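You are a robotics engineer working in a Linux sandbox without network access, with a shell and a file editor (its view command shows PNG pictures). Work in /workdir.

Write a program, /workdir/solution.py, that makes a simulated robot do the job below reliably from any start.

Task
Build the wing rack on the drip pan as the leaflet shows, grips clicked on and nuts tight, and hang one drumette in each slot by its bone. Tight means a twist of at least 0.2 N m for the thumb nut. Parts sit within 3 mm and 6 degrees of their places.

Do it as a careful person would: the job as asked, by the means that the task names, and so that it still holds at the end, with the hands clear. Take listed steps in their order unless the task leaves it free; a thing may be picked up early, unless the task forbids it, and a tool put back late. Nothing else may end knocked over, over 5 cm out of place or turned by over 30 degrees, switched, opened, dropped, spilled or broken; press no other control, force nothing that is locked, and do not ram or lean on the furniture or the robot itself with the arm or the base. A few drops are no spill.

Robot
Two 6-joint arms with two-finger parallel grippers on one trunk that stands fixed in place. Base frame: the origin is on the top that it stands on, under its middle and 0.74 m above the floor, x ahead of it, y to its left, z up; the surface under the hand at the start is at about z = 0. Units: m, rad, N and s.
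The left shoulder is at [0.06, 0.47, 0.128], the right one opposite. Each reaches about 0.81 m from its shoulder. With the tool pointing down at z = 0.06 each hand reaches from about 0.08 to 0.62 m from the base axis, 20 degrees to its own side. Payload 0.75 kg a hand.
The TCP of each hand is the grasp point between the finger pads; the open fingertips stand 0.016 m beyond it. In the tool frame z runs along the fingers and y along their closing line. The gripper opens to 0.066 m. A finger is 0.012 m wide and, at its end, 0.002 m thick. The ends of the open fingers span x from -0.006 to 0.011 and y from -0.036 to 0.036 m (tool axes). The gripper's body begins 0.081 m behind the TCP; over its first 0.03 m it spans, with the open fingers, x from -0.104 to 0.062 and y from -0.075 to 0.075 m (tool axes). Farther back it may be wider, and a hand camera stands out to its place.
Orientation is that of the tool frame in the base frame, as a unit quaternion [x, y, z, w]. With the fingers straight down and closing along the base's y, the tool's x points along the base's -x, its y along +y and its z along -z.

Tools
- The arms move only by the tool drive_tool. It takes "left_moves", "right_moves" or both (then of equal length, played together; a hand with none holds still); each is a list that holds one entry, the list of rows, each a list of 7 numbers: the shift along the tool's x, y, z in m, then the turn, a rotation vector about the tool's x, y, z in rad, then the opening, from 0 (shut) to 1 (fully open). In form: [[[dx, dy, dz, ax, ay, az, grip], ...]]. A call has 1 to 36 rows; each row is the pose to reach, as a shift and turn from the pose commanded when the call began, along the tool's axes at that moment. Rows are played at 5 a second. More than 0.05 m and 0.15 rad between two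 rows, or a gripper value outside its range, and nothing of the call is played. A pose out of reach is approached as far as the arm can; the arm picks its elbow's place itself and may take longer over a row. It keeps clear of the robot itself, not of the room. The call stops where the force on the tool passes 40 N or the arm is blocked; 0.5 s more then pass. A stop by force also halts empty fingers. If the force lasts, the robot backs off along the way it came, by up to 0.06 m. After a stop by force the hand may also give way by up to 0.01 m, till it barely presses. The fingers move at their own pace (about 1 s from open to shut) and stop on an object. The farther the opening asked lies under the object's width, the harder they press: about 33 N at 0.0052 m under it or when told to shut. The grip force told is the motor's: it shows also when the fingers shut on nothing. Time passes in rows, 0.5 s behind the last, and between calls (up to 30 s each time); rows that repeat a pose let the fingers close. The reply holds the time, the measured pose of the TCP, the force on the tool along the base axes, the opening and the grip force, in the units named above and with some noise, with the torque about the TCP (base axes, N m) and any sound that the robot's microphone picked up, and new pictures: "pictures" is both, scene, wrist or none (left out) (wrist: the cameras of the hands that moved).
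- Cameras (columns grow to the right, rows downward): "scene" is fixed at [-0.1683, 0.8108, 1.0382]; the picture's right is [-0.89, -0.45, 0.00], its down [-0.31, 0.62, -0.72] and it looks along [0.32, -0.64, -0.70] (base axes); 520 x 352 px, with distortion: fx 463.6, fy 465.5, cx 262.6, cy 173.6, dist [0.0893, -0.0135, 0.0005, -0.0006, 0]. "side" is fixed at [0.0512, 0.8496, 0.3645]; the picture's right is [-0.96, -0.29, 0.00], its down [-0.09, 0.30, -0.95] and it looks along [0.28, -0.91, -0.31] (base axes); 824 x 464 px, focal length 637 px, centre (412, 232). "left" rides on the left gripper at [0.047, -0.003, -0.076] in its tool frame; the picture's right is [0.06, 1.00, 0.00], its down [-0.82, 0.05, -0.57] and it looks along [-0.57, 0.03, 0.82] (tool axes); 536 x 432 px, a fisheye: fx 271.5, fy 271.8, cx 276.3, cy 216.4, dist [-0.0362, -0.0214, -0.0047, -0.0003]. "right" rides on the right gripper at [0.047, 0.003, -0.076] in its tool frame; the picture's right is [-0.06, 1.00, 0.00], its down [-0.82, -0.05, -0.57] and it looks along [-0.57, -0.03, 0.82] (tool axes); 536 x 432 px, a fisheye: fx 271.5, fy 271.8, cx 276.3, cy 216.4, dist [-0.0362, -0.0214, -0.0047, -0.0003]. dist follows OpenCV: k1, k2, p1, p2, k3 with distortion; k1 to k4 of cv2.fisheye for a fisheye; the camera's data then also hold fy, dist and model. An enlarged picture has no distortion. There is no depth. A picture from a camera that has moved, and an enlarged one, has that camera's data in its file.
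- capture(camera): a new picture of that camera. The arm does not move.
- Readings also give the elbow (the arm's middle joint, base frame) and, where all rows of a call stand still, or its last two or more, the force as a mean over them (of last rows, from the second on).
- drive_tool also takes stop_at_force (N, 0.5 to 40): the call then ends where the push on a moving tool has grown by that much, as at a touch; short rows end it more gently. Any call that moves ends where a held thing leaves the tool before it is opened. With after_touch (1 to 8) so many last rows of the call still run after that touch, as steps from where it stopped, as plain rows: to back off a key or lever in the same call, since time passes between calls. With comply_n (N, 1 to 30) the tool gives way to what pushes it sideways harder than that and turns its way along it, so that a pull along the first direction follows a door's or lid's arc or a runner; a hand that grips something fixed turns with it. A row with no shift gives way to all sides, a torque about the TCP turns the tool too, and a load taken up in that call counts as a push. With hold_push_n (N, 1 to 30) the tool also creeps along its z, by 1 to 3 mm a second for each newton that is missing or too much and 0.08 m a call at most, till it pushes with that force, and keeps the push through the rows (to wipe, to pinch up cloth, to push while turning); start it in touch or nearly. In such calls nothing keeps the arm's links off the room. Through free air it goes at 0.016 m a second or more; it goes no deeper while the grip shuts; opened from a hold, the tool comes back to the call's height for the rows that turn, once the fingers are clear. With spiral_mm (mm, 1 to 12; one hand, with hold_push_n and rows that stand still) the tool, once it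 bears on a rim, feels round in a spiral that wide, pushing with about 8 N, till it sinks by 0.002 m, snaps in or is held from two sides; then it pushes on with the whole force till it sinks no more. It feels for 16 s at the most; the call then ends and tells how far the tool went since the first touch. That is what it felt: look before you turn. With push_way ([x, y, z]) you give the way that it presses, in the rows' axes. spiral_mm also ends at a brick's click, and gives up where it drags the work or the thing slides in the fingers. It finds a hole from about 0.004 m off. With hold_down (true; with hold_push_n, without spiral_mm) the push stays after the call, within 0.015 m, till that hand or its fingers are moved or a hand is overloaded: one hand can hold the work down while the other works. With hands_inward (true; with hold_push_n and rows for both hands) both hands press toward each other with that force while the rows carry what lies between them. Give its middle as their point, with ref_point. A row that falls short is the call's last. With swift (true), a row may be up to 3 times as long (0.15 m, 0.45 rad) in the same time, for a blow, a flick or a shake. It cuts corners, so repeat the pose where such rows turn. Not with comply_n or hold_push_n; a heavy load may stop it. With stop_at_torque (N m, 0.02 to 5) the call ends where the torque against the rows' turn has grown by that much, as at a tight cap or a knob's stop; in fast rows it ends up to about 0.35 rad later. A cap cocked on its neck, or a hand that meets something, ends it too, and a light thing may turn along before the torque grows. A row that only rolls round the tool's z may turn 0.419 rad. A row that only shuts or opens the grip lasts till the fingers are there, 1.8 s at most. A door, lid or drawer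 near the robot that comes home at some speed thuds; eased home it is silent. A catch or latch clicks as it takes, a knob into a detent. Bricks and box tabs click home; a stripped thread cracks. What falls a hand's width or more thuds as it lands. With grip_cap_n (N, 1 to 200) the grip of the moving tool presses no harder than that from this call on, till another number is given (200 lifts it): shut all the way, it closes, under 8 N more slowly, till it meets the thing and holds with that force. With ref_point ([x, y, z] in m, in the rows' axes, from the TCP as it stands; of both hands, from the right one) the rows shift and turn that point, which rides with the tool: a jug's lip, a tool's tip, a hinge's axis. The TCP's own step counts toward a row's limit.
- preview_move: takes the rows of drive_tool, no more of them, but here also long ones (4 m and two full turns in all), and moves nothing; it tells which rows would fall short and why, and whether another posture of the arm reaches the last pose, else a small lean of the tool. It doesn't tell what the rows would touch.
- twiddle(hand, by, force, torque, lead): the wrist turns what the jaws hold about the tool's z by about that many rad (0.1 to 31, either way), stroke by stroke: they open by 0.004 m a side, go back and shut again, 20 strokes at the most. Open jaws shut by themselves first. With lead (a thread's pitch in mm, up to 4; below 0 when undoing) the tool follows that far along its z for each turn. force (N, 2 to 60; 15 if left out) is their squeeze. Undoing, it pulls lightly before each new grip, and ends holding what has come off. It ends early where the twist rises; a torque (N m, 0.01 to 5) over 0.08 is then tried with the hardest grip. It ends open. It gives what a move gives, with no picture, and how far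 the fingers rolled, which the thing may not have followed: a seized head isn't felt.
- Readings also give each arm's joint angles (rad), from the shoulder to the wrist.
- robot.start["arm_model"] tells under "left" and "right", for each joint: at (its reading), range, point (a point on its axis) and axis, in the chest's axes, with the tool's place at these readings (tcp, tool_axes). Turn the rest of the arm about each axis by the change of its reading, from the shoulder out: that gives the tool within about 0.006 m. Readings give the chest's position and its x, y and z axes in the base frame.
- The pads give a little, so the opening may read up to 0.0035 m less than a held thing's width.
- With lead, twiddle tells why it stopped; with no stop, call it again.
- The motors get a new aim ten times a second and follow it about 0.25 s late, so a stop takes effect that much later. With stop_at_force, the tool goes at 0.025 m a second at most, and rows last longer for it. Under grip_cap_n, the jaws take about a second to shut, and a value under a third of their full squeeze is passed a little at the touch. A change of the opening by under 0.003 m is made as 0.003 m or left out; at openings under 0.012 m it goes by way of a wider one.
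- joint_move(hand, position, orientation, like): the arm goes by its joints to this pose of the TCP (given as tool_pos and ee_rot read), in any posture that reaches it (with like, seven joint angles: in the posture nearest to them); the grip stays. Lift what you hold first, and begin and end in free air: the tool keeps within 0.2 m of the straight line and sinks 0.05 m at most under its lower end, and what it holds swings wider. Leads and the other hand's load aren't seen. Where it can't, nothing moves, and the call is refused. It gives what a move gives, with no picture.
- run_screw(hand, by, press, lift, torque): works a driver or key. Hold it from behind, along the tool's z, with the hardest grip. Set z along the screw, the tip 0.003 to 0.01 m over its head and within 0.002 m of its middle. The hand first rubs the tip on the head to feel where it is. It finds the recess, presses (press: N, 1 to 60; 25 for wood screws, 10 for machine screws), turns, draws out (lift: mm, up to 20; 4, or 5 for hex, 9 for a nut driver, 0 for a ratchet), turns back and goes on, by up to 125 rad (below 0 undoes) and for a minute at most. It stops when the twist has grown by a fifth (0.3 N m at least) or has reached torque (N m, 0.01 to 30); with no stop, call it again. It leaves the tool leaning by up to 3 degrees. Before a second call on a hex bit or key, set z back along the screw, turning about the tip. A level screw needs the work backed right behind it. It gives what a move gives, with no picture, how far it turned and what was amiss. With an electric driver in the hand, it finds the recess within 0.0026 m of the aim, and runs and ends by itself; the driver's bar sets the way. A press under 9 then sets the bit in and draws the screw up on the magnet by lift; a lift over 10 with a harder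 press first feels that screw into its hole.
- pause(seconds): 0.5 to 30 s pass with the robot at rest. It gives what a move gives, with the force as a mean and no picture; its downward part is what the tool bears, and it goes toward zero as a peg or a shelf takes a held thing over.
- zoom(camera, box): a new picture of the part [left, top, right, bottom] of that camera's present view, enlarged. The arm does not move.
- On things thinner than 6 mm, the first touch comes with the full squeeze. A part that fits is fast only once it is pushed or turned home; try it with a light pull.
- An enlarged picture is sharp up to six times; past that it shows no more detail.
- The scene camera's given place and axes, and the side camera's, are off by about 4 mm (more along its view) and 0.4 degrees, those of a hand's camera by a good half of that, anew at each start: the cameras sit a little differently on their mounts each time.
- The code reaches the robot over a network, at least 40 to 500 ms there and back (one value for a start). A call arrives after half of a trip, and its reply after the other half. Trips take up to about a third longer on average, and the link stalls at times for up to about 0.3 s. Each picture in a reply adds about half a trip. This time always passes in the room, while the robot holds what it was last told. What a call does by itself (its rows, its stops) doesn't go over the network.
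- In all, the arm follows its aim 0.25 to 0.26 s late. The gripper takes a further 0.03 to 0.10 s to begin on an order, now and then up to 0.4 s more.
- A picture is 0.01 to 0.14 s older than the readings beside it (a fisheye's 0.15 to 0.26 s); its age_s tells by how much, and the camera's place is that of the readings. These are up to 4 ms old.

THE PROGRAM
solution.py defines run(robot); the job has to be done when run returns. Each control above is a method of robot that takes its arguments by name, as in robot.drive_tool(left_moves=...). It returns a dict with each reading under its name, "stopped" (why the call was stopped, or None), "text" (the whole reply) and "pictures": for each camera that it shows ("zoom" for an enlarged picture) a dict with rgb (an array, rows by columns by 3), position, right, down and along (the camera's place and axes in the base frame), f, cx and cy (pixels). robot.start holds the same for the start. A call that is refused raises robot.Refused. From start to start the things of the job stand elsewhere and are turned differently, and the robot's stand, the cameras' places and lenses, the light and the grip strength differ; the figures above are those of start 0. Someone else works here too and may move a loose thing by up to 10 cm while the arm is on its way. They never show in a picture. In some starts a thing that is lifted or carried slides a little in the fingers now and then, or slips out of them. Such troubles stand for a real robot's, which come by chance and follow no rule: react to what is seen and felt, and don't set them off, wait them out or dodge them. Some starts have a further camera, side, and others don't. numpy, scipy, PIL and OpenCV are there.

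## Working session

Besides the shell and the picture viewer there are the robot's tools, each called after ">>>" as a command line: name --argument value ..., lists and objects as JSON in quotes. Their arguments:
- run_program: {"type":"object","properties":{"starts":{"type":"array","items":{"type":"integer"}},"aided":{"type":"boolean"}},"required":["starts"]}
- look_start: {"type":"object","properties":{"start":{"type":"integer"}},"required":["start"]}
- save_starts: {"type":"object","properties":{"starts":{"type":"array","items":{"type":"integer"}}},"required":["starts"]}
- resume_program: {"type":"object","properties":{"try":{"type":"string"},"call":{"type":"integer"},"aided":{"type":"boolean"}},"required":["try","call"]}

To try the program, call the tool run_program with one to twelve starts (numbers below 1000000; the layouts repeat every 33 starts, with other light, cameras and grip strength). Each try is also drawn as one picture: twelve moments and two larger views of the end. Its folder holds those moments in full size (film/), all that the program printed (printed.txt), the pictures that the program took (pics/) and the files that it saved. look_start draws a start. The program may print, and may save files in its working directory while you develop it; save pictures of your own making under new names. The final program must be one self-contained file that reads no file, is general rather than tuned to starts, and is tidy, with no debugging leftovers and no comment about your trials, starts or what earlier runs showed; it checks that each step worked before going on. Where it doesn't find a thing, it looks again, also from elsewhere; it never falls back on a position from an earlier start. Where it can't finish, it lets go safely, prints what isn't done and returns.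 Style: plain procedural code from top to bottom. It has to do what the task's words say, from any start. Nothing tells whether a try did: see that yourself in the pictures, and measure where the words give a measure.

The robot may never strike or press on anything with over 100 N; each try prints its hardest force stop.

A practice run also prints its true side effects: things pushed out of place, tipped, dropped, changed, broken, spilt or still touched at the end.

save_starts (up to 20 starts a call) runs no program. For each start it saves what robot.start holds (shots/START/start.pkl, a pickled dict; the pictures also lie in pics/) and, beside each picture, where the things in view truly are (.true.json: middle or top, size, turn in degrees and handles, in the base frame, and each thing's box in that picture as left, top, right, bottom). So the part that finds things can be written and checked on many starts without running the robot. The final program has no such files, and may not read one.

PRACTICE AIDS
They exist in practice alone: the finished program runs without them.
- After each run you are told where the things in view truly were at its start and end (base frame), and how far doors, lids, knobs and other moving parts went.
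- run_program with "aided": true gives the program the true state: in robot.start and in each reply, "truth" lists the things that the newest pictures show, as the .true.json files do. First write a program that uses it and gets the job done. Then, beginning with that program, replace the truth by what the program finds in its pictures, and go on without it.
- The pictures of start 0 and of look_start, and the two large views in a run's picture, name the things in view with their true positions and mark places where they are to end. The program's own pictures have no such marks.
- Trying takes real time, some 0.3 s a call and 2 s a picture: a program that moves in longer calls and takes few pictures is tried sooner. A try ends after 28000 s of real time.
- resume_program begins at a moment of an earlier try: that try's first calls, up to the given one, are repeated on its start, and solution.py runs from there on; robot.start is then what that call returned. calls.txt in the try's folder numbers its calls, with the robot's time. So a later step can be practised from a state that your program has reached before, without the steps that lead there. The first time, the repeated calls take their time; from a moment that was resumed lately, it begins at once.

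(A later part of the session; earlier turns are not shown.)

>>> run_program --starts '[101,83,84,90,82,92,79]'

```text
start 101: the program ran to its end; ended at 182 s after 92 calls; force stops 0; side effects: none; picture: runs/033_start101/film.png
truly, at the start (base frame, m): drip pan middle [0.373, 0.01, 0.019], turned -90.0 degrees; steam cup middle [0.182, -0.161, 0.018], turned -53.0 degrees; rack post middle [0.394, -0.184, 0.07], turned -86.0 degrees; rack post middle [0.482, -0.177, 0.07], turned -86.0 degrees; slotted rack plate middle [0.327, 0.213, 0.03], turned -90.0 degrees; glazed drumette middle [0.307, 0.398, 0.047], turned 100.0 degrees; glazed drumette middle [0.318, 0.336, 0.047], turned 167.0 degrees; glazed drumette middle [0.372, 0.408, 0.047], turned -126.0 degrees; glazed drumette middle [0.383, 0.347, 0.047], turned -59.0 degrees; glazed drumette middle [0.438, 0.421, 0.047], turned 8.0 degrees; glazed drumette middle [0.448, 0.36, 0.047], turned 75.0 degrees; glazed drumette middle [0.242, -0.325, 0.047], turned 116.0 degrees; glazed drumette middle [0.237, -0.388, 0.047], turned -177.0 degrees; glazed drumette middle [0.308, -0.332, 0.047], turned -110.0 degrees; glazed drumette middle [0.303, -0.394, 0.047], turned -43.0 degrees; glazed drumette middle [0.374, -0.337, 0.047], turned 24.0 degrees
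truly, at the end (base frame, m): drip pan middle [0.373, 0.01, 0.019], turned -90.0 degrees; steam cup middle [0.182, -0.161, 0.018], turned -53.0 degrees; rack post middle [0.394, -0.184, 0.07], turned -86.0 degrees; rack post middle [0.482, -0.177, 0.07], turned -86.0 degrees; slotted rack plate middle [0.327, 0.213, 0.03], turned -90.0 degrees; glazed drumette middle [0.307, 0.398, 0.047], turned 100.0 degrees; glazed drumette middle [0.318, 0.336, 0.047], turned 167.0 degrees; glazed drumette middle [0.372, 0.408, 0.047], turned -126.0 degrees; glazed drumette middle [0.383, 0.347, 0.047], turned -59.0 degrees; glazed drumette middle [0.438, 0.421, 0.047], turned 8.0 degrees; glazed drumette middle [0.448, 0.36, 0.047], turned 75.0 degrees; glazed drumette middle [0.242, -0.325, 0.047], turned 116.0 degrees; glazed drumette middle [0.237, -0.388, 0.047], turned -177.0 degrees; glazed drumette middle [0.308, -0.332, 0.047], turned -110.0 degrees; glazed drumette middle [0.303, -0.394, 0.047], turned -43.0 degrees; glazed drumette middle [0.374, -0.337, 0.047], turned 24.0 degrees

start 83: the program ran to its end; ended at 188 s after 92 calls; force stops 0; side effects: none; picture: runs/033_start83/film.png
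truly, at the start (base frame, m): drip pan middle [0.373, -0.04, 0.019], turned -90.0 degrees; steam cup middle [0.276, -0.536, 0.014], turned -142.0 degrees; rack post middle [0.413, -0.235, 0.07], turned -90.0 degrees; rack post middle [0.501, -0.235, 0.07], turned -90.0 degrees; slotted rack plate middle [0.336, 0.17, 0.03], turned -89.0 degrees; glazed drumette middle [0.286, 0.36, 0.047], turned 89.0 degrees; glazed drumette middle [0.284, 0.298, 0.047], turned 156.0 degrees; glazed drumette middle [0.351, 0.358, 0.047], turned -137.0 degrees; glazed drumette middle [0.351, 0.296, 0.047], turned -70.0 degrees; glazed drumette middle [0.418, 0.357, 0.047], turned -3.0 degrees; glazed drumette middle [0.417, 0.296, 0.047], turned 64.0 degrees; glazed drumette middle [0.272, -0.359, 0.047], turned 121.0 degrees; glazed drumette middle [0.271, -0.421, 0.047], turned -172.0 degrees; glazed drumette middle [0.338, -0.36, 0.047], turned -105.0 degrees; glazed drumette middle [0.338, -0.421, 0.047], turned -38.0 degrees; glazed drumette middle [0.404, -0.359, 0.047], turned 29.0 degrees
truly, at the end (base frame, m): drip pan middle [0.373, -0.04, 0.019], turned -90.0 degrees; steam cup middle [0.276, -0.536, 0.014], turned -142.0 degrees; rack post middle [0.413, -0.235, 0.07], turned -90.0 degrees; rack post middle [0.501, -0.235, 0.07], turned -90.0 degrees; slotted rack plate middle [0.336, 0.17, 0.03], turned -89.0 degrees; glazed drumette middle [0.286, 0.36, 0.047], turned 89.0 degrees; glazed drumette middle [0.284, 0.298, 0.047], turned 156.0 degrees; glazed drumette middle [0.351, 0.358, 0.047], turned -137.0 degrees; glazed drumette middle [0.351, 0.296, 0.047], turned -70.0 degrees; glazed drumette middle [0.418, 0.357, 0.047], turned -3.0 degrees; glazed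 drumette middle [0.417, 0.296, 0.047], turned 64.0 degrees; glazed drumette middle [0.272, -0.359, 0.047], turned 121.0 degrees; glazed drumette middle [0.271, -0.421, 0.047], turned -172.0 degrees; glazed drumette middle [0.338, -0.36, 0.047], turned -105.0 degrees; glazed drumette middle [0.338, -0.421, 0.047], turned -38.0 degrees; glazed drumette middle [0.404, -0.359, 0.047], turned 29.0 degrees

start 84: the program ran to its end; ended at 171 s after 92 calls; force stops 0; side effects: none; picture: runs/033_start84/film.png
truly, at the start (base frame, m): drip pan middle [0.373, -0.04, 0.019], turned -90.0 degrees; steam cup middle [0.555, -0.347, 0.014], turned -25.0 degrees; rack post middle [0.413, -0.235, 0.07], turned -90.0 degrees; rack post middle [0.501, -0.235, 0.07], turned -90.0 degrees; slotted rack plate middle [0.345, 0.164, 0.03], turned -98.0 degrees; glazed drumette middle [0.35, 0.364, 0.047], turned 91.0 degrees; glazed drumette middle [0.351, 0.302, 0.047], turned 158.0 degrees; glazed drumette middle [0.416, 0.365, 0.047], turned -135.0 degrees; glazed drumette middle [0.418, 0.303, 0.047], turned -68.0 degrees; glazed drumette middle [0.482, 0.367, 0.047], turned -1.0 degrees; glazed drumette middle [0.484, 0.305, 0.047], turned 66.0 degrees; glazed drumette middle [0.237, -0.376, 0.047], turned 104.0 degrees; glazed drumette middle [0.218, -0.436, 0.047], turned 171.0 degrees; glazed drumette middle [0.3, -0.397, 0.047], turned -122.0 degrees; glazed drumette middle [0.282, -0.456, 0.047], turned -55.0 degrees; glazed drumette middle [0.364, -0.415, 0.047], turned 12.0 degrees
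truly, at the end (base frame, m): drip pan middle [0.373, -0.04, 0.019], turned -90.0 degrees; steam cup middle [0.529, -0.424, 0.014], turned -25.0 degrees; rack post middle [0.413, -0.235, 0.07], turned -90.0 degrees; rack post middle [0.501, -0.235, 0.07], turned -90.0 degrees; slotted rack plate middle [0.345, 0.164, 0.03], turned -98.0 degrees; glazed drumette middle [0.35, 0.364, 0.047], turned 91.0 degrees; glazed drumette middle [0.351, 0.302, 0.047], turned 158.0 degrees; glazed drumette middle [0.416, 0.365, 0.047], turned -135.0 degrees; glazed drumette middle [0.418, 0.303, 0.047], turned -68.0 degrees; glazed drumette middle [0.482, 0.367, 0.047], turned -1.0 degrees; glazed drumette middle [0.484, 0.305, 0.047], turned 66.0 degrees; glazed drumette middle [0.237, -0.376, 0.047], turned 104.0 degrees; glazed drumette middle [0.218, -0.436, 0.047], turned 171.0 degrees; glazed drumette middle [0.3, -0.397, 0.047], turned -122.0 degrees; glazed drumette middle [0.282, -0.456, 0.047], turned -55.0 degrees; glazed drumette middle [0.364, -0.415, 0.047], turned 12.0 degrees

start 90: the program ran to its end; ended at 172 s after 92 calls; force stops 0; side effects: none; picture: runs/033_start90/film.png
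truly, at the start (base frame, m): drip pan middle [0.359, 0.061, 0.019], turned -86.0 degrees; steam cup middle [0.59, -0.366, 0.014], turned -108.0 degrees; rack post middle [0.37, -0.129, 0.07], turned -90.0 degrees; rack post middle [0.458, -0.128, 0.07], turned -90.0 degrees; slotted rack plate middle [0.38, 0.264, 0.03], turned -91.0 degrees; glazed drumette middle [0.354, 0.448, 0.047], turned 89.0 degrees; glazed drumette middle [0.352, 0.386, 0.047], turned 156.0 degrees; glazed drumette middle [0.419, 0.446, 0.047], turned -137.0 degrees; glazed drumette middle [0.419, 0.384, 0.047], turned -70.0 degrees; glazed drumette middle [0.486, 0.446, 0.047], turned -3.0 degrees; glazed drumette middle [0.485, 0.384, 0.047], turned 64.0 degrees; glazed drumette middle [0.218, -0.298, 0.047], turned 134.0 degrees; glazed drumette middle [0.232, -0.359, 0.047], turned -159.0 degrees; glazed drumette middle [0.283, -0.284, 0.047], turned -92.0 degrees; glazed drumette middle [0.297, -0.344, 0.047], turned -25.0 degrees; glazed drumette middle [0.348, -0.269, 0.047], turned 42.0 degrees
truly, at the end (base frame, m): drip pan middle [0.359, 0.061, 0.019], turned -86.0 degrees; steam cup middle [0.59, -0.366, 0.014], turned -108.0 degrees; rack post middle [0.37, -0.129, 0.07], turned -90.0 degrees; rack post middle [0.458, -0.128, 0.07], turned -90.0 degrees; slotted rack plate middle [0.38, 0.264, 0.03], turned -91.0 degrees; glazed drumette middle [0.354, 0.448, 0.047], turned 89.0 degrees; glazed drumette middle [0.352, 0.386, 0.047], turned 156.0 degrees; glazed drumette middle [0.419, 0.446, 0.047], turned -137.0 degrees; glazed drumette middle [0.419, 0.384, 0.047], turned -70.0 degrees; glazed drumette middle [0.486, 0.446, 0.047], turned -3.0 degrees; glazed drumette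 middle [0.485, 0.384, 0.047], turned 64.0 degrees; glazed drumette middle [0.218, -0.298, 0.047], turned 134.0 degrees; glazed drumette middle [0.232, -0.359, 0.047], turned -159.0 degrees; glazed drumette middle [0.283, -0.284, 0.047], turned -92.0 degrees; glazed drumette middle [0.297, -0.344, 0.047], turned -25.0 degrees; glazed drumette middle [0.348, -0.269, 0.047], turned 42.0 degrees

start 82: the program ran to its end; ended at 184 s after 92 calls; force stops 0; side effects: none; picture: runs/033_start82/film.png
truly, at the start (base frame, m): drip pan middle [0.369, 0.064, 0.019], turned -90.0 degrees; steam cup middle [0.146, -0.338, 0.014], turned -163.0 degrees; rack post middle [0.413, -0.135, 0.07], turned -90.0 degrees; rack post middle [0.501, -0.135, 0.07], turned -90.0 degrees; slotted rack plate middle [0.325, 0.26, 0.03], turned -91.0 degrees; glazed drumette middle [0.29, 0.491, 0.047], turned 70.0 degrees; glazed drumette middle [0.268, 0.432, 0.047], turned 137.0 degrees; glazed drumette middle [0.351, 0.468, 0.047], turned -156.0 degrees; glazed drumette middle [0.331, 0.409, 0.047], turned -89.0 degrees; glazed drumette middle [0.414, 0.446, 0.047], turned -22.0 degrees; glazed drumette middle [0.393, 0.388, 0.047], turned 45.0 degrees; glazed drumette middle [0.272, -0.258, 0.047], turned 121.0 degrees; glazed drumette middle [0.272, -0.321, 0.047], turned -172.0 degrees; glazed drumette middle [0.338, -0.259, 0.047], turned -105.0 degrees; glazed drumette middle [0.339, -0.321, 0.047], turned -38.0 degrees; glazed drumette middle [0.405, -0.259, 0.047], turned 29.0 degrees
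truly, at the end (base frame, m): drip pan middle [0.369, 0.064, 0.019], turned -90.0 degrees; steam cup middle [0.146, -0.338, 0.014], turned -163.0 degrees; rack post middle [0.413, -0.135, 0.07], turned -90.0 degrees; rack post middle [0.501, -0.135, 0.07], turned -90.0 degrees; slotted rack plate middle [0.325, 0.26, 0.03], turned -91.0 degrees; glazed drumette middle [0.29, 0.491, 0.047], turned 70.0 degrees; glazed drumette middle [0.268, 0.432, 0.047], turned 137.0 degrees; glazed drumette middle [0.351, 0.468, 0.047], turned -156.0 degrees; glazed drumette middle [0.331, 0.409, 0.047], turned -89.0 degrees; glazed drumette middle [0.414, 0.446, 0.047], turned -22.0 degrees; glazed drumette middle [0.393, 0.388, 0.047], turned 45.0 degrees; glazed drumette middle [0.272, -0.258, 0.047], turned 121.0 degrees; glazed drumette middle [0.272, -0.321, 0.047], turned -172.0 degrees; glazed drumette middle [0.338, -0.259, 0.047], turned -105.0 degrees; glazed drumette middle [0.339, -0.321, 0.047], turned -38.0 degrees; glazed drumette middle [0.405, -0.259, 0.047], turned 29.0 degrees

start 92: the program ran to its end; ended at 177 s after 92 calls; force stops 0; side effects: none; picture: runs/033_start92/film.png
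truly, at the start (base frame, m): drip pan middle [0.345, 0.074, 0.019], turned -89.0 degrees; steam cup middle [0.128, -0.006, 0.014], turned -38.0 degrees; rack post middle [0.413, -0.135, 0.07], turned -90.0 degrees; rack post middle [0.501, -0.135, 0.07], turned -90.0 degrees; slotted rack plate middle [0.373, 0.255, 0.03], turned -90.0 degrees; glazed drumette middle [0.222, 0.473, 0.047], turned 81.0 degrees; glazed drumette middle [0.212, 0.411, 0.047], turned 148.0 degrees; glazed drumette middle [0.287, 0.462, 0.047], turned -145.0 degrees; glazed drumette middle [0.278, 0.401, 0.047], turned -78.0 degrees; glazed drumette middle [0.353, 0.452, 0.047], turned -11.0 degrees; glazed drumette middle [0.344, 0.391, 0.047], turned 56.0 degrees; glazed drumette middle [0.255, -0.276, 0.047], turned 126.0 degrees; glazed drumette middle [0.261, -0.338, 0.047], turned -167.0 degrees; glazed drumette middle [0.321, -0.271, 0.047], turned -100.0 degrees; glazed drumette middle [0.327, -0.332, 0.047], turned -33.0 degrees; glazed drumette middle [0.388, -0.264, 0.047], turned 34.0 degrees
truly, at the end (base frame, m): drip pan middle [0.345, 0.074, 0.019], turned -89.0 degrees; steam cup middle [0.128, -0.006, 0.014], turned -38.0 degrees; rack post middle [0.413, -0.135, 0.07], turned -90.0 degrees; rack post middle [0.501, -0.135, 0.07], turned -90.0 degrees; slotted rack plate middle [0.373, 0.255, 0.03], turned -90.0 degrees; glazed drumette middle [0.222, 0.473, 0.047], turned 81.0 degrees; glazed drumette middle [0.212, 0.411, 0.047], turned 148.0 degrees; glazed drumette middle [0.287, 0.462, 0.047], turned -145.0 degrees; glazed drumette middle [0.278, 0.401, 0.047], turned -78.0 degrees; glazed drumette middle [0.353, 0.452, 0.047], turned -11.0 degrees; glazed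 drumette middle [0.344, 0.391, 0.047], turned 56.0 degrees; glazed drumette middle [0.255, -0.276, 0.047], turned 126.0 degrees; glazed drumette middle [0.261, -0.338, 0.047], turned -167.0 degrees; glazed drumette middle [0.321, -0.271, 0.047], turned -100.0 degrees; glazed drumette middle [0.327, -0.332, 0.047], turned -33.0 degrees; glazed drumette middle [0.388, -0.264, 0.047], turned 34.0 degrees

start 79: the program ran to its end; ended at 187 s after 92 calls; force stops 0; side effects: none; picture: runs/033_start79/film.png
truly, at the start (base frame, m): drip pan middle [0.371, 0.063, 0.019], turned -91.0 degrees; steam cup middle [0.116, 0.025, 0.014], turned -157.0 degrees; rack post middle [0.407, -0.122, 0.07], turned -88.0 degrees; rack post middle [0.495, -0.119, 0.07], turned -88.0 degrees; slotted rack plate middle [0.379, 0.262, 0.03], turned -90.0 degrees; glazed drumette middle [0.307, 0.477, 0.047], turned 81.0 degrees; glazed drumette middle [0.297, 0.416, 0.047], turned 148.0 degrees; glazed drumette middle [0.372, 0.467, 0.047], turned -145.0 degrees; glazed drumette middle [0.363, 0.405, 0.047], turned -78.0 degrees; glazed drumette middle [0.438, 0.457, 0.047], turned -11.0 degrees; glazed drumette middle [0.429, 0.396, 0.047], turned 56.0 degrees; glazed drumette middle [0.225, -0.303, 0.047], turned 136.0 degrees; glazed drumette middle [0.241, -0.364, 0.047], turned -157.0 degrees; glazed drumette middle [0.29, -0.287, 0.047], turned -90.0 degrees; glazed drumette middle [0.306, -0.347, 0.047], turned -23.0 degrees; glazed drumette middle [0.354, -0.27, 0.047], turned 44.0 degrees
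truly, at the end (base frame, m): drip pan middle [0.371, 0.063, 0.019], turned -91.0 degrees; steam cup middle [0.116, 0.025, 0.014], turned -157.0 degrees; rack post middle [0.407, -0.122, 0.07], turned -88.0 degrees; rack post middle [0.495, -0.119, 0.07], turned -88.0 degrees; slotted rack plate middle [0.379, 0.262, 0.03], turned -90.0 degrees; glazed drumette middle [0.307, 0.477, 0.047], turned 81.0 degrees; glazed drumette middle [0.297, 0.416, 0.047], turned 148.0 degrees; glazed drumette middle [0.372, 0.467, 0.047], turned -145.0 degrees; glazed drumette middle [0.363, 0.405, 0.047], turned -78.0 degrees; glazed drumette middle [0.438, 0.457, 0.047], turned -11.0 degrees; glazed drumette middle [0.429, 0.396, 0.047], turned 56.0 degrees; glazed drumette middle [0.225, -0.303, 0.047], turned 136.0 degrees; glazed drumette middle [0.241, -0.364, 0.047], turned -157.0 degrees; glazed drumette middle [0.29, -0.287, 0.047], turned -90.0 degrees; glazed drumette middle [0.306, -0.347, 0.047], turned -23.0 degrees; glazed drumette middle [0.354, -0.27, 0.047], turned 44.0 degrees
```

```bash
cd /workdir && ls && wc -l src/* && cat build.sh && cat src/10_base.py src/20_shapes.py
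```

```text
__pycache__
ba.py
ba1.pkl
build.sh
cal.pkl
cal_007_start0.pkl
cal_007_start4.pkl
cal_b0.pkl
cal_b4.pkl
cam.py
cl.py
dv.py
e4.py
edge.py
explore2.py
explore3.py
explore_head.py
fakebot.py
fv.py
kin.py
ld.py
lg.sh
lgs.sh
mont.py
ms.py
pics
runs
shots
solution.py
src
src_bak1
src_bak2
st.py
st2.py
start0
t1.py
t10.py
t11.py
t12.py
t13.py
t14.py
t15.py
t16.py
t17.py
t18.py
t19.py
t2.py
t20.py
t21.py
t22.py
t23.py
t24.py
t25.py
t26.py
t27.py
t28.py
t29.py
t3.py
t30.py
t31.py
t32.py
t33.py
t4.py
t40.py
t41.py
t42.py
t43.py
t44.py
t45.py
t46.py
t5.py
t50.py
t51.py
t52.py
t53.py
t54.py
t55.py
t56.py
t57.py
t6.py
t7.py
t8.py
t9.py
v
x.py
  286 src/10_base.py
  212 src/20_shapes.py
  235 src/30_vision.py
  256 src/40_motion.py
   23 src/45_setup.py
  283 src/50_find.py
  286 src/60_handle.py
  261 src/70_job.py
   14 src/80_main.py
   99 src/90_dev.py
 1955 total
#!/bin/bash
# build.sh [dev] : joins src into solution.py
cd /workdir
{ for f in src/[0-8]*.py; do cat $f; printf '\n\n'; done; [ "$1" = dev ] && cat src/90_dev.py; [ -n "$2" ] && cat $2; } > solution.py
python -m py_compile solution.py && wc -l solution.py
from functools import lru_cache

import cv2
import numpy as np
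from scipy.spatial import ConvexHull
from scipy.spatial.transform import Rotation

MM = 0.001
DEG = np.pi / 180
UP = np.array([0.0, 0.0, 1.0])
HANDS = ("left", "right")
RANDOM = np.random.default_rng(0)

LINK = {}     # the robot and its latest readings
ARM = {}      # per hand: joint model, calibration, what it was told last
BELIEF = {}   # all estimated poses and offsets, with their joint covariance
THINGS = []   # the estimates that stand for things on the table
FIXTURES = []  # (pose, shape) of what never moves


# ---------------------------------------------------------------- geometry

def unit(v):
    v = np.asarray(v, float)
    return v / (np.linalg.norm(v, axis=-1, keepdims=True) + 1e-12)


def norm(v):
    return float(np.linalg.norm(v))


def skew(v):
    return np.array([[0, -v[2], v[1]], [v[2], 0, -v[0]], [-v[1], v[0], 0.0]])


def turn(vector):
    return cv2.Rodrigues(np.asarray(vector, float))[0]


def turn_vector(rot):
    return Rotation.from_matrix(rot).as_rotvec()


def spin(angle):
    return turn([0, 0, angle])


def wrap(angle, period=2 * np.pi):
    return (angle + period / 2) % period - period / 2


def ramp(value, zero, one):
    return np.clip((value - zero) / (one - zero), 0, 1)


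def bearing(v):
    return float(np.arctan2(v[1], v[0]))


def flat(v):
    return np.array([v[0], v[1], 0.0])


def turn_onto(a, b):
    """The rotation vector of the shortest turn from direction a to direction b."""
    axis = np.cross(a, b)
    return unit(axis) * np.arctan2(norm(axis), np.dot(a, b))


def orthonormal(rot):
    u, _, vt = np.linalg.svd(rot)
    return u @ vt


def compose(a, b):
    return a[0] + a[1] @ b[0], a[1] @ b[1]


def inverse(a):
    return -a[1].T @ a[0], a[1].T


def turned_by(pose, yaw):
    return pose[0], pose[1] @ spin(yaw)


def pointing_down(yaw, pitch=0.0):
    """Tool axes. At yaw 0 the camera side faces -x; a positive pitch swings the fingers away from it."""
    return spin(yaw) @ np.diag([-1.0, 1.0, -1.0]) @ turn([0, -pitch, 0])


def yaw_and_lean(rot):
    lean = turn_onto(-UP, rot[:, 2])
    return bearing(-(turn(-lean) @ rot)[:, 0]), lean


# ---------------------------------------------------------------- kinematics

JOINTS = [0, 1, 3, 4, 5, 6]
WRIST_TO_TCP = 0.2
UPPER_ARM, FOREARM, WRIST_REACH = 0.306, 0.3, 0.599
ELBOW_ROOM = 0.07   # how far outward of its shoulder an elbow may swing: a wall may stand there


def forward(hand, q):
    """Tool position and axes, and each joint's axis and a point on it."""
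    model = ARM[hand]["model"]
    rot, shift, axes, points = np.eye(3), np.zeros(3), [], []
    for axis, point, change in zip(model["axis"], model["point"], q - model["at"]):
        axes.append(rot @ axis)
        points.append(rot @ point + shift)
        step = turn(axis * change)
        shift = shift + rot @ (point - step @ point)
        rot = rot @ step
    return rot @ model["tcp"] + shift, rot @ model["rot"], np.array(axes), np.array(points)


def jacobian(axes, points, about):
    return np.vstack([np.cross(axes, about - points).T, axes.T])


def solve_joints(hand, pose, q):
    for _ in range(40):
        pos, rot, axes, points = forward(hand, q)
        error = np.r_[pose[0] - pos, turn_vector(pose[1] @ rot.T)]
        if np.abs(error).max() < 2e-6:
            break
        jac = jacobian(axes, points, pos)
        step = np.linalg.solve(jac.T @ jac + 1e-6 * np.eye(6), jac.T @ error)
        q = q + step * min(1.0, 0.3 / (np.abs(step).max() + 1e-12))
    return q


def read_pose(hand):
    reading = LINK["reading"]
    return np.array(reading[hand + "_tool_pos"]), Rotation.from_quat(reading[hand + "_ee_rot"]).as_matrix()


def read_joints(hand):
    return solve_joints(hand, read_pose(hand), np.array(LINK["reading"][hand + "_joint angles"])[JOINTS])


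def opening(hand):
    return LINK["reading"][hand + "_grip_width"]


def tool_pose(hand):
    """Where the tool truly is, by the readings and the calibration."""
    return forward(hand, read_joints(hand) + ARM[hand]["offsets"]["value"])[:2]


def other(hand):
    return HANDS[hand == "left"]


def side_of(hand):
    return 1 if hand == "left" else -1


def shoulder(hand):
    return ARM[hand]["model"]["point"][1]


def wrist_of(hand, pose):
    return pose[0] - WRIST_TO_TCP * pose[1][:, 2] - shoulder(hand)


def reach_limits(hand, wrist):
    """The least and greatest level distance from the shoulder for a wrist at this height and bearing."""
    back = min(ELBOW_ROOM / max(-side_of(hand) * unit(flat(wrist))[1], 1e-6), 0.16)
    least = np.sqrt(max(FOREARM ** 2 - (wrist[2] - np.sqrt(UPPER_ARM ** 2 - back ** 2)) ** 2, 0)) - back
    return max(least, 0.125), np.sqrt(max(WRIST_REACH ** 2 - wrist[2] ** 2, 0.02))


def spare_reach(hand, pose):
    wrist = wrist_of(hand, pose)
    least, greatest = reach_limits(hand, wrist)
    return min(norm(wrist[:2]) - least, greatest - norm(wrist[:2]))


def within_reach(hand, pose):
    """The pose, shifted toward or away from the shoulder if the arm needs that."""
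    wrist = wrist_of(hand, pose)
    return pose[0] - flat(wrist) + np.clip(norm(wrist[:2]), *reach_limits(hand, wrist)) * unit(flat(wrist)), pose[1]


def roll_of(hand, pose):
    """About how far the wrist has to roll for this pose."""
    return wrap(yaw_and_lean(pose[1])[0] - bearing(wrist_of(hand, pose)))


# ---------------------------------------------------------------- cameras

def camera_pose(picture):
    axes = np.column_stack([picture["right"], picture["down"], picture["along"]])
    return np.array(picture["position"], float), orthonormal(axes)


def to_pixels(lens, points):
    """Points in the camera's axes to pixels."""
    x, y, z = points[..., 0], points[..., 1], points[..., 2]
    if lens.get("model") == "fisheye":
        radius = np.hypot(x, y) + 1e-9
        angle = np.minimum(np.arctan2(radius, z), 1.35)
        k, square = lens["dist"], angle * angle
        scale = angle * (1 + square * (k[0] + square * (k[1] + square * (k[2] + square * k[3])))) / radius
    else:
        scale = 1 / np.maximum(z, 1e-4)
    return np.stack([lens["f"] * x * scale + lens["cx"], lens.get("fy", lens["f"]) * y * scale + lens["cy"]], -1)


def to_rays(lens, pixels):
    pixels = np.asarray(pixels, float)
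    a = (pixels[..., 0] - lens["cx"]) / lens["f"]
    b = (pixels[..., 1] - lens["cy"]) / lens.get("fy", lens["f"])
    if lens.get("model") != "fisheye":
        return unit(np.stack([a, b, np.ones_like(a)], -1))
    bent, k = np.hypot(a, b) + 1e-9, lens["dist"]
    angle = bent
    for _ in range(10):
        square = np.minimum(angle, 1.35) ** 2
        angle = bent / (1 + square * (k[0] + square * (k[1] + square * (k[2] + square * k[3]))))
    return np.stack([a / bent * np.sin(angle), b / bent * np.sin(angle), np.cos(angle)], -1)


# ---------------------------------------------------------------- what is believed

def new_estimate(sigma, **fields):
    size, count = len(BELIEF["cov"]), len(sigma)
    BELIEF["cov"] = np.pad(BELIEF["cov"], (0, count))
    estimate = dict(fields, index=np.arange(size, size + count))
    BELIEF["estimates"].append(estimate)
    forget(estimate, sigma)
    return estimate


def forget(estimate, sigma):
    """Cut an estimate loose from all others and give it this uncertainty."""
    index, cov = estimate["index"], BELIEF["cov"]
    cov[index, :] = cov[:, index] = 0
    cov[index, index] = np.square(sigma)


def loosen(estimate, sigma):
    index = estimate["index"]
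    BELIEF["cov"][index, index] += np.square(sigma)


def doubt(estimate):
    return np.sqrt(np.diag(BELIEF["cov"])[estimate["index"]])


def nudged(value, step):
    if isinstance(value, tuple):
        return value[0] + step[:3], turn(step[3:]) @ value[1]
    return value + step


def spread(xy, z=0.2, yaw=0.0, lean=0.1):
    """Standard deviations of a pose, given in mm and degrees."""
    x, y = np.broadcast_to(xy, 2)
    return np.array([x * MM, y * MM, z * MM, lean * DEG, lean * DEG, max(yaw, 0.01) * DEG])


def new_thing(name, shape):
    THINGS.append(new_estimate(spread(1), name=name, shape=shape, value=None, hand=None, seat=None))
    return THINGS[-1]


def set_thing(thing, pose, sigma, hand=None):
    """Say where a thing is: in the base frame or, with hand, in that tool's frame."""
    thing["value"], thing["hand"] = (np.array(pose[0], float), pose[1]), hand
    forget(thing, sigma)


def pose_of(thing):
    return compose(tool_pose(thing["hand"]), thing["value"]) if thing["hand"] else thing["value"]


def spot_on(thing, x=0.0, y=0.0, z=0.0):
    pos, rot = pose_of(thing)
    return pos + rot @ [x, y, z]


def heading(thing):
    return bearing(pose_of(thing)[1][:, 0])
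# ---------------------------------------------------------------- shapes of the parts
# A shape is a table of edge points and a list of convex solids. Sizes are written in mm.
# Each edge point lies between two faces, its side and its cap; its cue tells how the colour
# changes from the cap outward.

POINT, ALONG, SIDE, CAP, CUE = (slice(k, k + 3) for k in range(0, 15, 3))
RADIUS, KIND, FINE = 15, 16, 17
SHARP, SMOOTH, MARKED = 0, 1, 2   # cue only as an outline; shows only as an outline; cue from any side
ANY, DARKER, BRIGHTER = (0, 0, 0), (-0.4, -0.4, -0.2), (0.4, 0.4, 0.2)
WARMER, GREENER, LESS_RED = (1.6, 0, -1.0), (0, 0.8, 0.2), (-1.0, 1.0, 0)


def edge_points(points, side, cap, cue=ANY, radius=0.0, kind=SHARP, fine=False):
    side, cap = (unit(np.broadcast_to(normal, np.shape(points))) for normal in (side, cap))
    rest = np.tile([*cue, radius * MM, kind, fine], (len(points), 1))
    return np.hstack([(points - radius * (side + cap)) * MM, unit(np.cross(cap, side)), side, cap, rest])


def line(a, b, side, cap, step, **style):
    a, b = np.array(a, float), np.array(b, float)
    count = max(1, round(norm(b - a) / step))
    return edge_points(a + (np.arange(count)[:, None] + 0.5) / count * (b - a), side, cap, **style)


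def outward_and_up(pair, outward):
    return pair[0] * outward + pair[1] * UP


def loop(corners, z, step, side=(1, 0), cap=(0, 1), closed=True, **style):
    """A level polygon, counterclockwise; side and cap are given as (outward, upward)."""
    corners = np.c_[corners, np.full(len(corners), z)]
    pairs = list(zip(corners, np.roll(corners, -1, 0)))[:None if closed else -1]
    return np.vstack([line(a, b, *(outward_and_up(face, unit(np.cross(b - a, UP))) for face in (side, cap)),
                           step, **style) for a, b in pairs])


def circle(r, z, count, side=(1, 0), cap=(0, 1), **style):
    angles = (np.arange(count) + 0.5) / count * 2 * np.pi
    outward = np.c_[np.cos(angles), np.sin(angles), np.zeros(count)]
    return edge_points(r * outward + z * UP, outward_and_up(side, outward), outward_and_up(cap, outward), **style)


def rectangle(x, y, corner=0.0):
    signs = ((1, -1), (1, 1), (-1, 1), (-1, -1))
    arcs = np.linspace(-np.pi / 2, 0, 5 if corner else 1)
    return [(sx * (x - corner) + corner * np.cos(a + k * np.pi / 2), sy * (y - corner) + corner * np.sin(a + k * np.pi / 2))
            for k, (sx, sy) in enumerate(signs) for a in arcs]


def prism(corners, *heights):
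    return np.array([(x, y, z) for x, y in corners for z in heights], float)


def lathe(profile, count=32):
    angles = np.arange(count) / count * 2 * np.pi
    return np.array([(r * np.cos(a), r * np.sin(a), z) for r, z in profile for a in angles])


def body_edges(points, step, sharp=True, **style):
    """The edges of the convex body round these points."""
    hull, rows = ConvexHull(points), []
    for face, others in enumerate(hull.neighbors):
        for other in others[others > face]:
            side, cap = hull.equations[face, :3], hull.equations[other, :3]
            if side @ cap < 0.99999:
                a, b = points[np.intersect1d(hull.simplices[face], hull.simplices[other])]
                rows.append(line(a, b, side, cap, step, kind=SHARP if sharp and side @ cap < 0.5 else SMOOTH, **style))
    return np.vstack(rows)


def shifted(edges, shift=(0, 0, 0), angle=0.0):
    edges = edges.copy()
    edges[:, :12] = (edges[:, :12].reshape(-1, 4, 3) @ spin(angle).T).reshape(-1, 12)
    edges[:, POINT] += np.array(shift) * MM
    return edges


def both_ends(edges):
    edges = np.vstack(edges)
    return np.vstack([edges, shifted(edges, angle=np.pi)])


def make_shape(edges, bodies=()):
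    """bulk holds a few points all over the shape, for judging clearances."""
    edges = np.vstack(edges)
    bodies = [np.array(body) * MM for body in bodies]
    solids = [np.unique(ConvexHull(body).equations.round(7), axis=0) for body in bodies]
    balls = [(body.mean(0), np.linalg.norm(body - body.mean(0), axis=1).max() + MM) for body in bodies]
    points = np.vstack(bodies + [edges[:, POINT]])
    bulk = points[np.unique((points / (5 * MM)).round(), axis=0, return_index=True)[1]]
    return dict(edges=edges, solids=solids, balls=balls, bulk=bulk, size=np.linalg.norm(bulk, axis=1).max())


def square(half):
    return rectangle(half, half)


def box(x, y, z):
    return np.array([(a, b, c) for a in x for b in y for c in z], float)


SOCKET_X, SOCKET_TOP, RIB_Y, RIB_TOP, TAB_TOP, RING_TOP, PAN_FLOOR = 136.0, 38.0, 98.0, 26.5, 15.6, 12.3, 4.0
GRIP_HEIGHT, CUP_HEIGHT, SHOULDER, STUD_TOP, NUT_HEIGHT = 18.7, 28.0, 106.0, 124.0, 17.0
PLATE_TOP, HANDLE_TOP, SLOT_PITCH, SLOT_END, SLOT_SEAT, PLATE_EDGE = 4.0, 20.0, 42.0, 24.0, 29.7, 51.0
KNOB_FOOT, KNOB_TOP = 67.5, 84.0
INWARD, SLOPE_IN, UNDERSIDE = (-1, 0), (-1, 1), (0, -1)


def pan_shape():
    hole = dict(cue=DARKER, kind=MARKED, fine=True)
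    socket = np.vstack([loop(square(12.45), SOCKET_TOP, 3), loop(square(9.86), SOCKET_TOP, 3, SLOPE_IN, fine=True),
                        loop(square(8.3), SOCKET_TOP - 2.4, 3, INWARD, SLOPE_IN, **hole)])
    tab = loop([(36, 88), (36, 108), (-36, 108), (-36, 88)], TAB_TOP, 4, closed=False, cue=WARMER, radius=0.5, kind=SMOOTH)
    rib = np.vstack([loop(rectangle(24, 1), RIB_TOP, 4, (1, 1), fine=True),
                     loop(rectangle(24, 2), RIB_TOP - 1.5, 4, (1, 0), (1, 1), **hole)])
    edges = [loop(rectangle(154.6, 84.5, 14), 19.7, 6, cue=WARMER, radius=1, kind=SMOOTH),
             both_ends([shifted(socket, (SOCKET_X, 0, 0)), tab, shifted(rib, (0, RIB_Y, 0))]),
             circle(28.1, RING_TOP, 40, cue=DARKER, kind=MARKED), circle(25, RING_TOP, 40, SLOPE_IN, fine=True),
             circle(23.5, RING_TOP - 1.5, 40, INWARD, SLOPE_IN, **hole)]
    bodies = [prism(square(12.45), 0, SOCKET_TOP - 3) + (SOCKET_X, 0, 0), box((-35, 35), (84, 107), (12, TAB_TOP - 0.5))]
    return make_shape(edges, [body * (side, side, 1) for body in bodies for side in (1, -1)])


def grip_shape():
    body = prism(rectangle(30.9, 9.15), 0, 13.5)
    cap, style = rectangle(33, 9.05, 3.2), dict(cue=LESS_RED, radius=3, kind=SMOOTH)
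    return make_shape([loop(cap, GRIP_HEIGHT, 2, **style), loop(cap, 12.2, 2, cap=UNDERSIDE, **style),
                       body_edges(body, 2, cue=LESS_RED)],
                      [prism(rectangle(32, 8.1), 13, GRIP_HEIGHT - 1), body])


def cup_shape():
    wall = lathe([(22.5, 0), (22.5, CUP_HEIGHT)], 48)
    sides = body_edges(wall, 3)
    return make_shape([circle(22.5, CUP_HEIGHT, 60), circle(19.55, CUP_HEIGHT, 60, INWARD),
                       circle(22.5, 0, 60, cap=UNDERSIDE), sides[sides[:, KIND] == SMOOTH]], [wall])


def post_shape():
    shaft, stud = prism(square(8), 0, SHOULDER), lathe([(3, SHOULDER + 1), (3, STUD_TOP - 1), (2.1, STUD_TOP)], 16)
    corner = line([8, 8, 2], [8, 8, SHOULDER - 2], [1, 0, 0], [0, 1, 0], 3, radius=0.3, kind=SMOOTH)
    return make_shape([loop(square(8), SHOULDER, 1.5), loop(square(8), 0, 1.5, cap=UNDERSIDE),
                       body_edges(stud, 1.5, sharp=False), circle(2.1, STUD_TOP, 16, (1, 1), fine=True)]
                      + [shifted(corner, angle=k * np.pi / 2) for k in range(4)], [shaft, stud])


def nut_shape():
    return make_shape([circle(13.1, NUT_HEIGHT, 48, cue=BRIGHTER), circle(13.1, 5.5, 48, cap=UNDERSIDE, cue=BRIGHTER),
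                       circle(3.1, NUT_HEIGHT, 20, INWARD, cue=DARKER, kind=MARKED, fine=True)],
                      [lathe([(10, 0), (13.1, 5.5), (13.1, NUT_HEIGHT)], 16)])


def plate_shape():
    end, edge, mouth = 149, PLATE_EDGE, PLATE_EDGE - 7
    corners, teeth = [(end, SLOT_END), (end, mouth), (end - 5, edge)], [end]
    for x in (2.5 - np.arange(6)) * SLOT_PITCH:
        corners += [(x + 10.9, edge), (x + 5.9, mouth), (x + 5.9, SLOT_END),
                    (x - 5.9, SLOT_END), (x - 5.9, mouth), (x - 10.9, edge)]
        teeth += [x + 5.9, x - 5.9]
    corners += [(5 - end, edge), (-end, mouth), (-end, -SLOT_END)]
    hole = shifted(circle(4, PLATE_TOP, 20, INWARD, cue=DARKER, kind=MARKED), (SOCKET_X, 0, 0))
    bodies = [prism(rectangle(59.3, 2.4), 0, HANDLE_TOP), prism(rectangle(end, SLOT_END), 0, PLATE_TOP - 1)]
    bodies += [box(pair, (2 - edge, edge - 2), (0, PLATE_TOP - 1)) for pair in np.reshape(teeth + [-end], (-1, 2))]
    return make_shape([both_ends([loop(corners, PLATE_TOP, 4, closed=False), hole]),
                       loop(rectangle(59.3, 2.4), HANDLE_TOP, 3.3)], bodies)


def drumette_shape(yaw=None):
    """Meat and knuckle are oval, their long axis at this yaw; without one, round."""
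    def oval(rings, count):
        sizes = [((a + b) / 2, (a + b) / 2, z) if yaw is None else (a, b, z) for a, b, z in rings]
        return np.vstack([lathe([(1, 1)], count) * size for size in sizes]) @ spin(yaw or 0).T

    meat = oval([(10, 9.5, 0), (15.1, 13.7, 4.2), (17.2, 16, 10), (18.1, 16.8, 20), (16.1, 14.4, 31.5), (11.7, 11, 40.6), (6, 5.6, 48)], 20)
    knob = oval([(4.5, 4.5, KNOB_FOOT), (8.2, 8.3, 69.3), (9, 8.4, 71.3), (10, 8.2, 75), (9.4, 7.7, 80), (6.7, 5.5, 83.2), (2.5, 2, KNOB_TOP)], 24)
    neck = lathe([(4.7, 48), (4.3, KNOB_FOOT)], 16)
    return make_shape([body_edges(meat, 5, sharp=False, cue=GREENER), body_edges(neck, 2.5, sharp=False),
                       body_edges(knob, 1.5, sharp=False)], [meat, neck, knob])


def leaflet_shape():
    """The leaflet on its stand: its outline, its darkest drawing, and the walls behind and beside it."""
    face = np.vstack([loop(rectangle(152.5, 211), 0, 12, cue=DARKER),
                      shifted(loop(rectangle(27.5, 49.5, 4), 0, 4, cue=BRIGHTER, kind=MARKED), (-107, -98.5, 0))])
    face = shifted(face, (152.5, 0, 0))
    face[:, :12] = (face[:, :12].reshape(-1, 4, 3) @ turn([0, -60 * DEG, 0]).T).reshape(-1, 12)
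    stand = np.array([(x, y, z) for x, z in ((0, -3), (153, 262), (200, 262), (200, -3)) for y in (-211, 211)], float)
    return make_shape([shifted(face, (0, 0, 3))], [stand, box((200, 300), (-800, 800), (0, 700)), box((-700, 300), (-790, -690), (0, 700))])


def plain_shape(*bodies):
    """Something that only stands in the way."""
    return make_shape([body_edges(body, 12) for body in bodies], bodies)


@lru_cache(maxsize=None)
def fingers_shape(width):
    """Both fingers in the tool frame, at an opening in whole mm."""
    sections = ((16, (-2.1, 8), 1.5), (-38, (-19, 19), 25), (-60, (-27, 24), 32), (-81, (-22, 26), 36))
    finger = np.vstack([box(xs, (0, thickness), [z]) for z, xs, thickness in sections])
    knuckle = box((0, 26), (5, 30), (-46, -81))
    return plain_shape(*((body + (0, width / 2, 0)) * (1, side, 1) for body in (finger, knuckle) for side in (1, -1)))


HAND_BODY = plain_shape(box((-32, 26), (-76, 76), (-74, -110)), box((-105, -25), (-25, 25), (-90, -150)),
                        box((20, 63), (-9, 9), (-65, -98)), lathe([(30, -110), (46, -140), (46, -230)], 8))
SHAPES = dict(pan=pan_shape(), grip=grip_shape(), cup=cup_shape(), post=post_shape(), plate=plate_shape(),
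              nut=nut_shape(), drumette=drumette_shape(), leaflet=leaflet_shape(),
              board=plain_shape(box((-234, 66), (-54, 54), (-8, 0)), *(prism(square(13), 0, 20) + (x, 0, 0) for x in (-44, 44))),
              rest=plain_shape(box((-150, 150), (-54, 54), (-20, -1))))
OVAL_DRUMETTES = [drumette_shape(yaw * DEG) for yaw in range(0, 180, 30)]
PAN_BULK = plain_shape(box((-155, 155), (-85, 85), (0, 20)), box((-36, 36), (-108, 108), (12, 33)))
```

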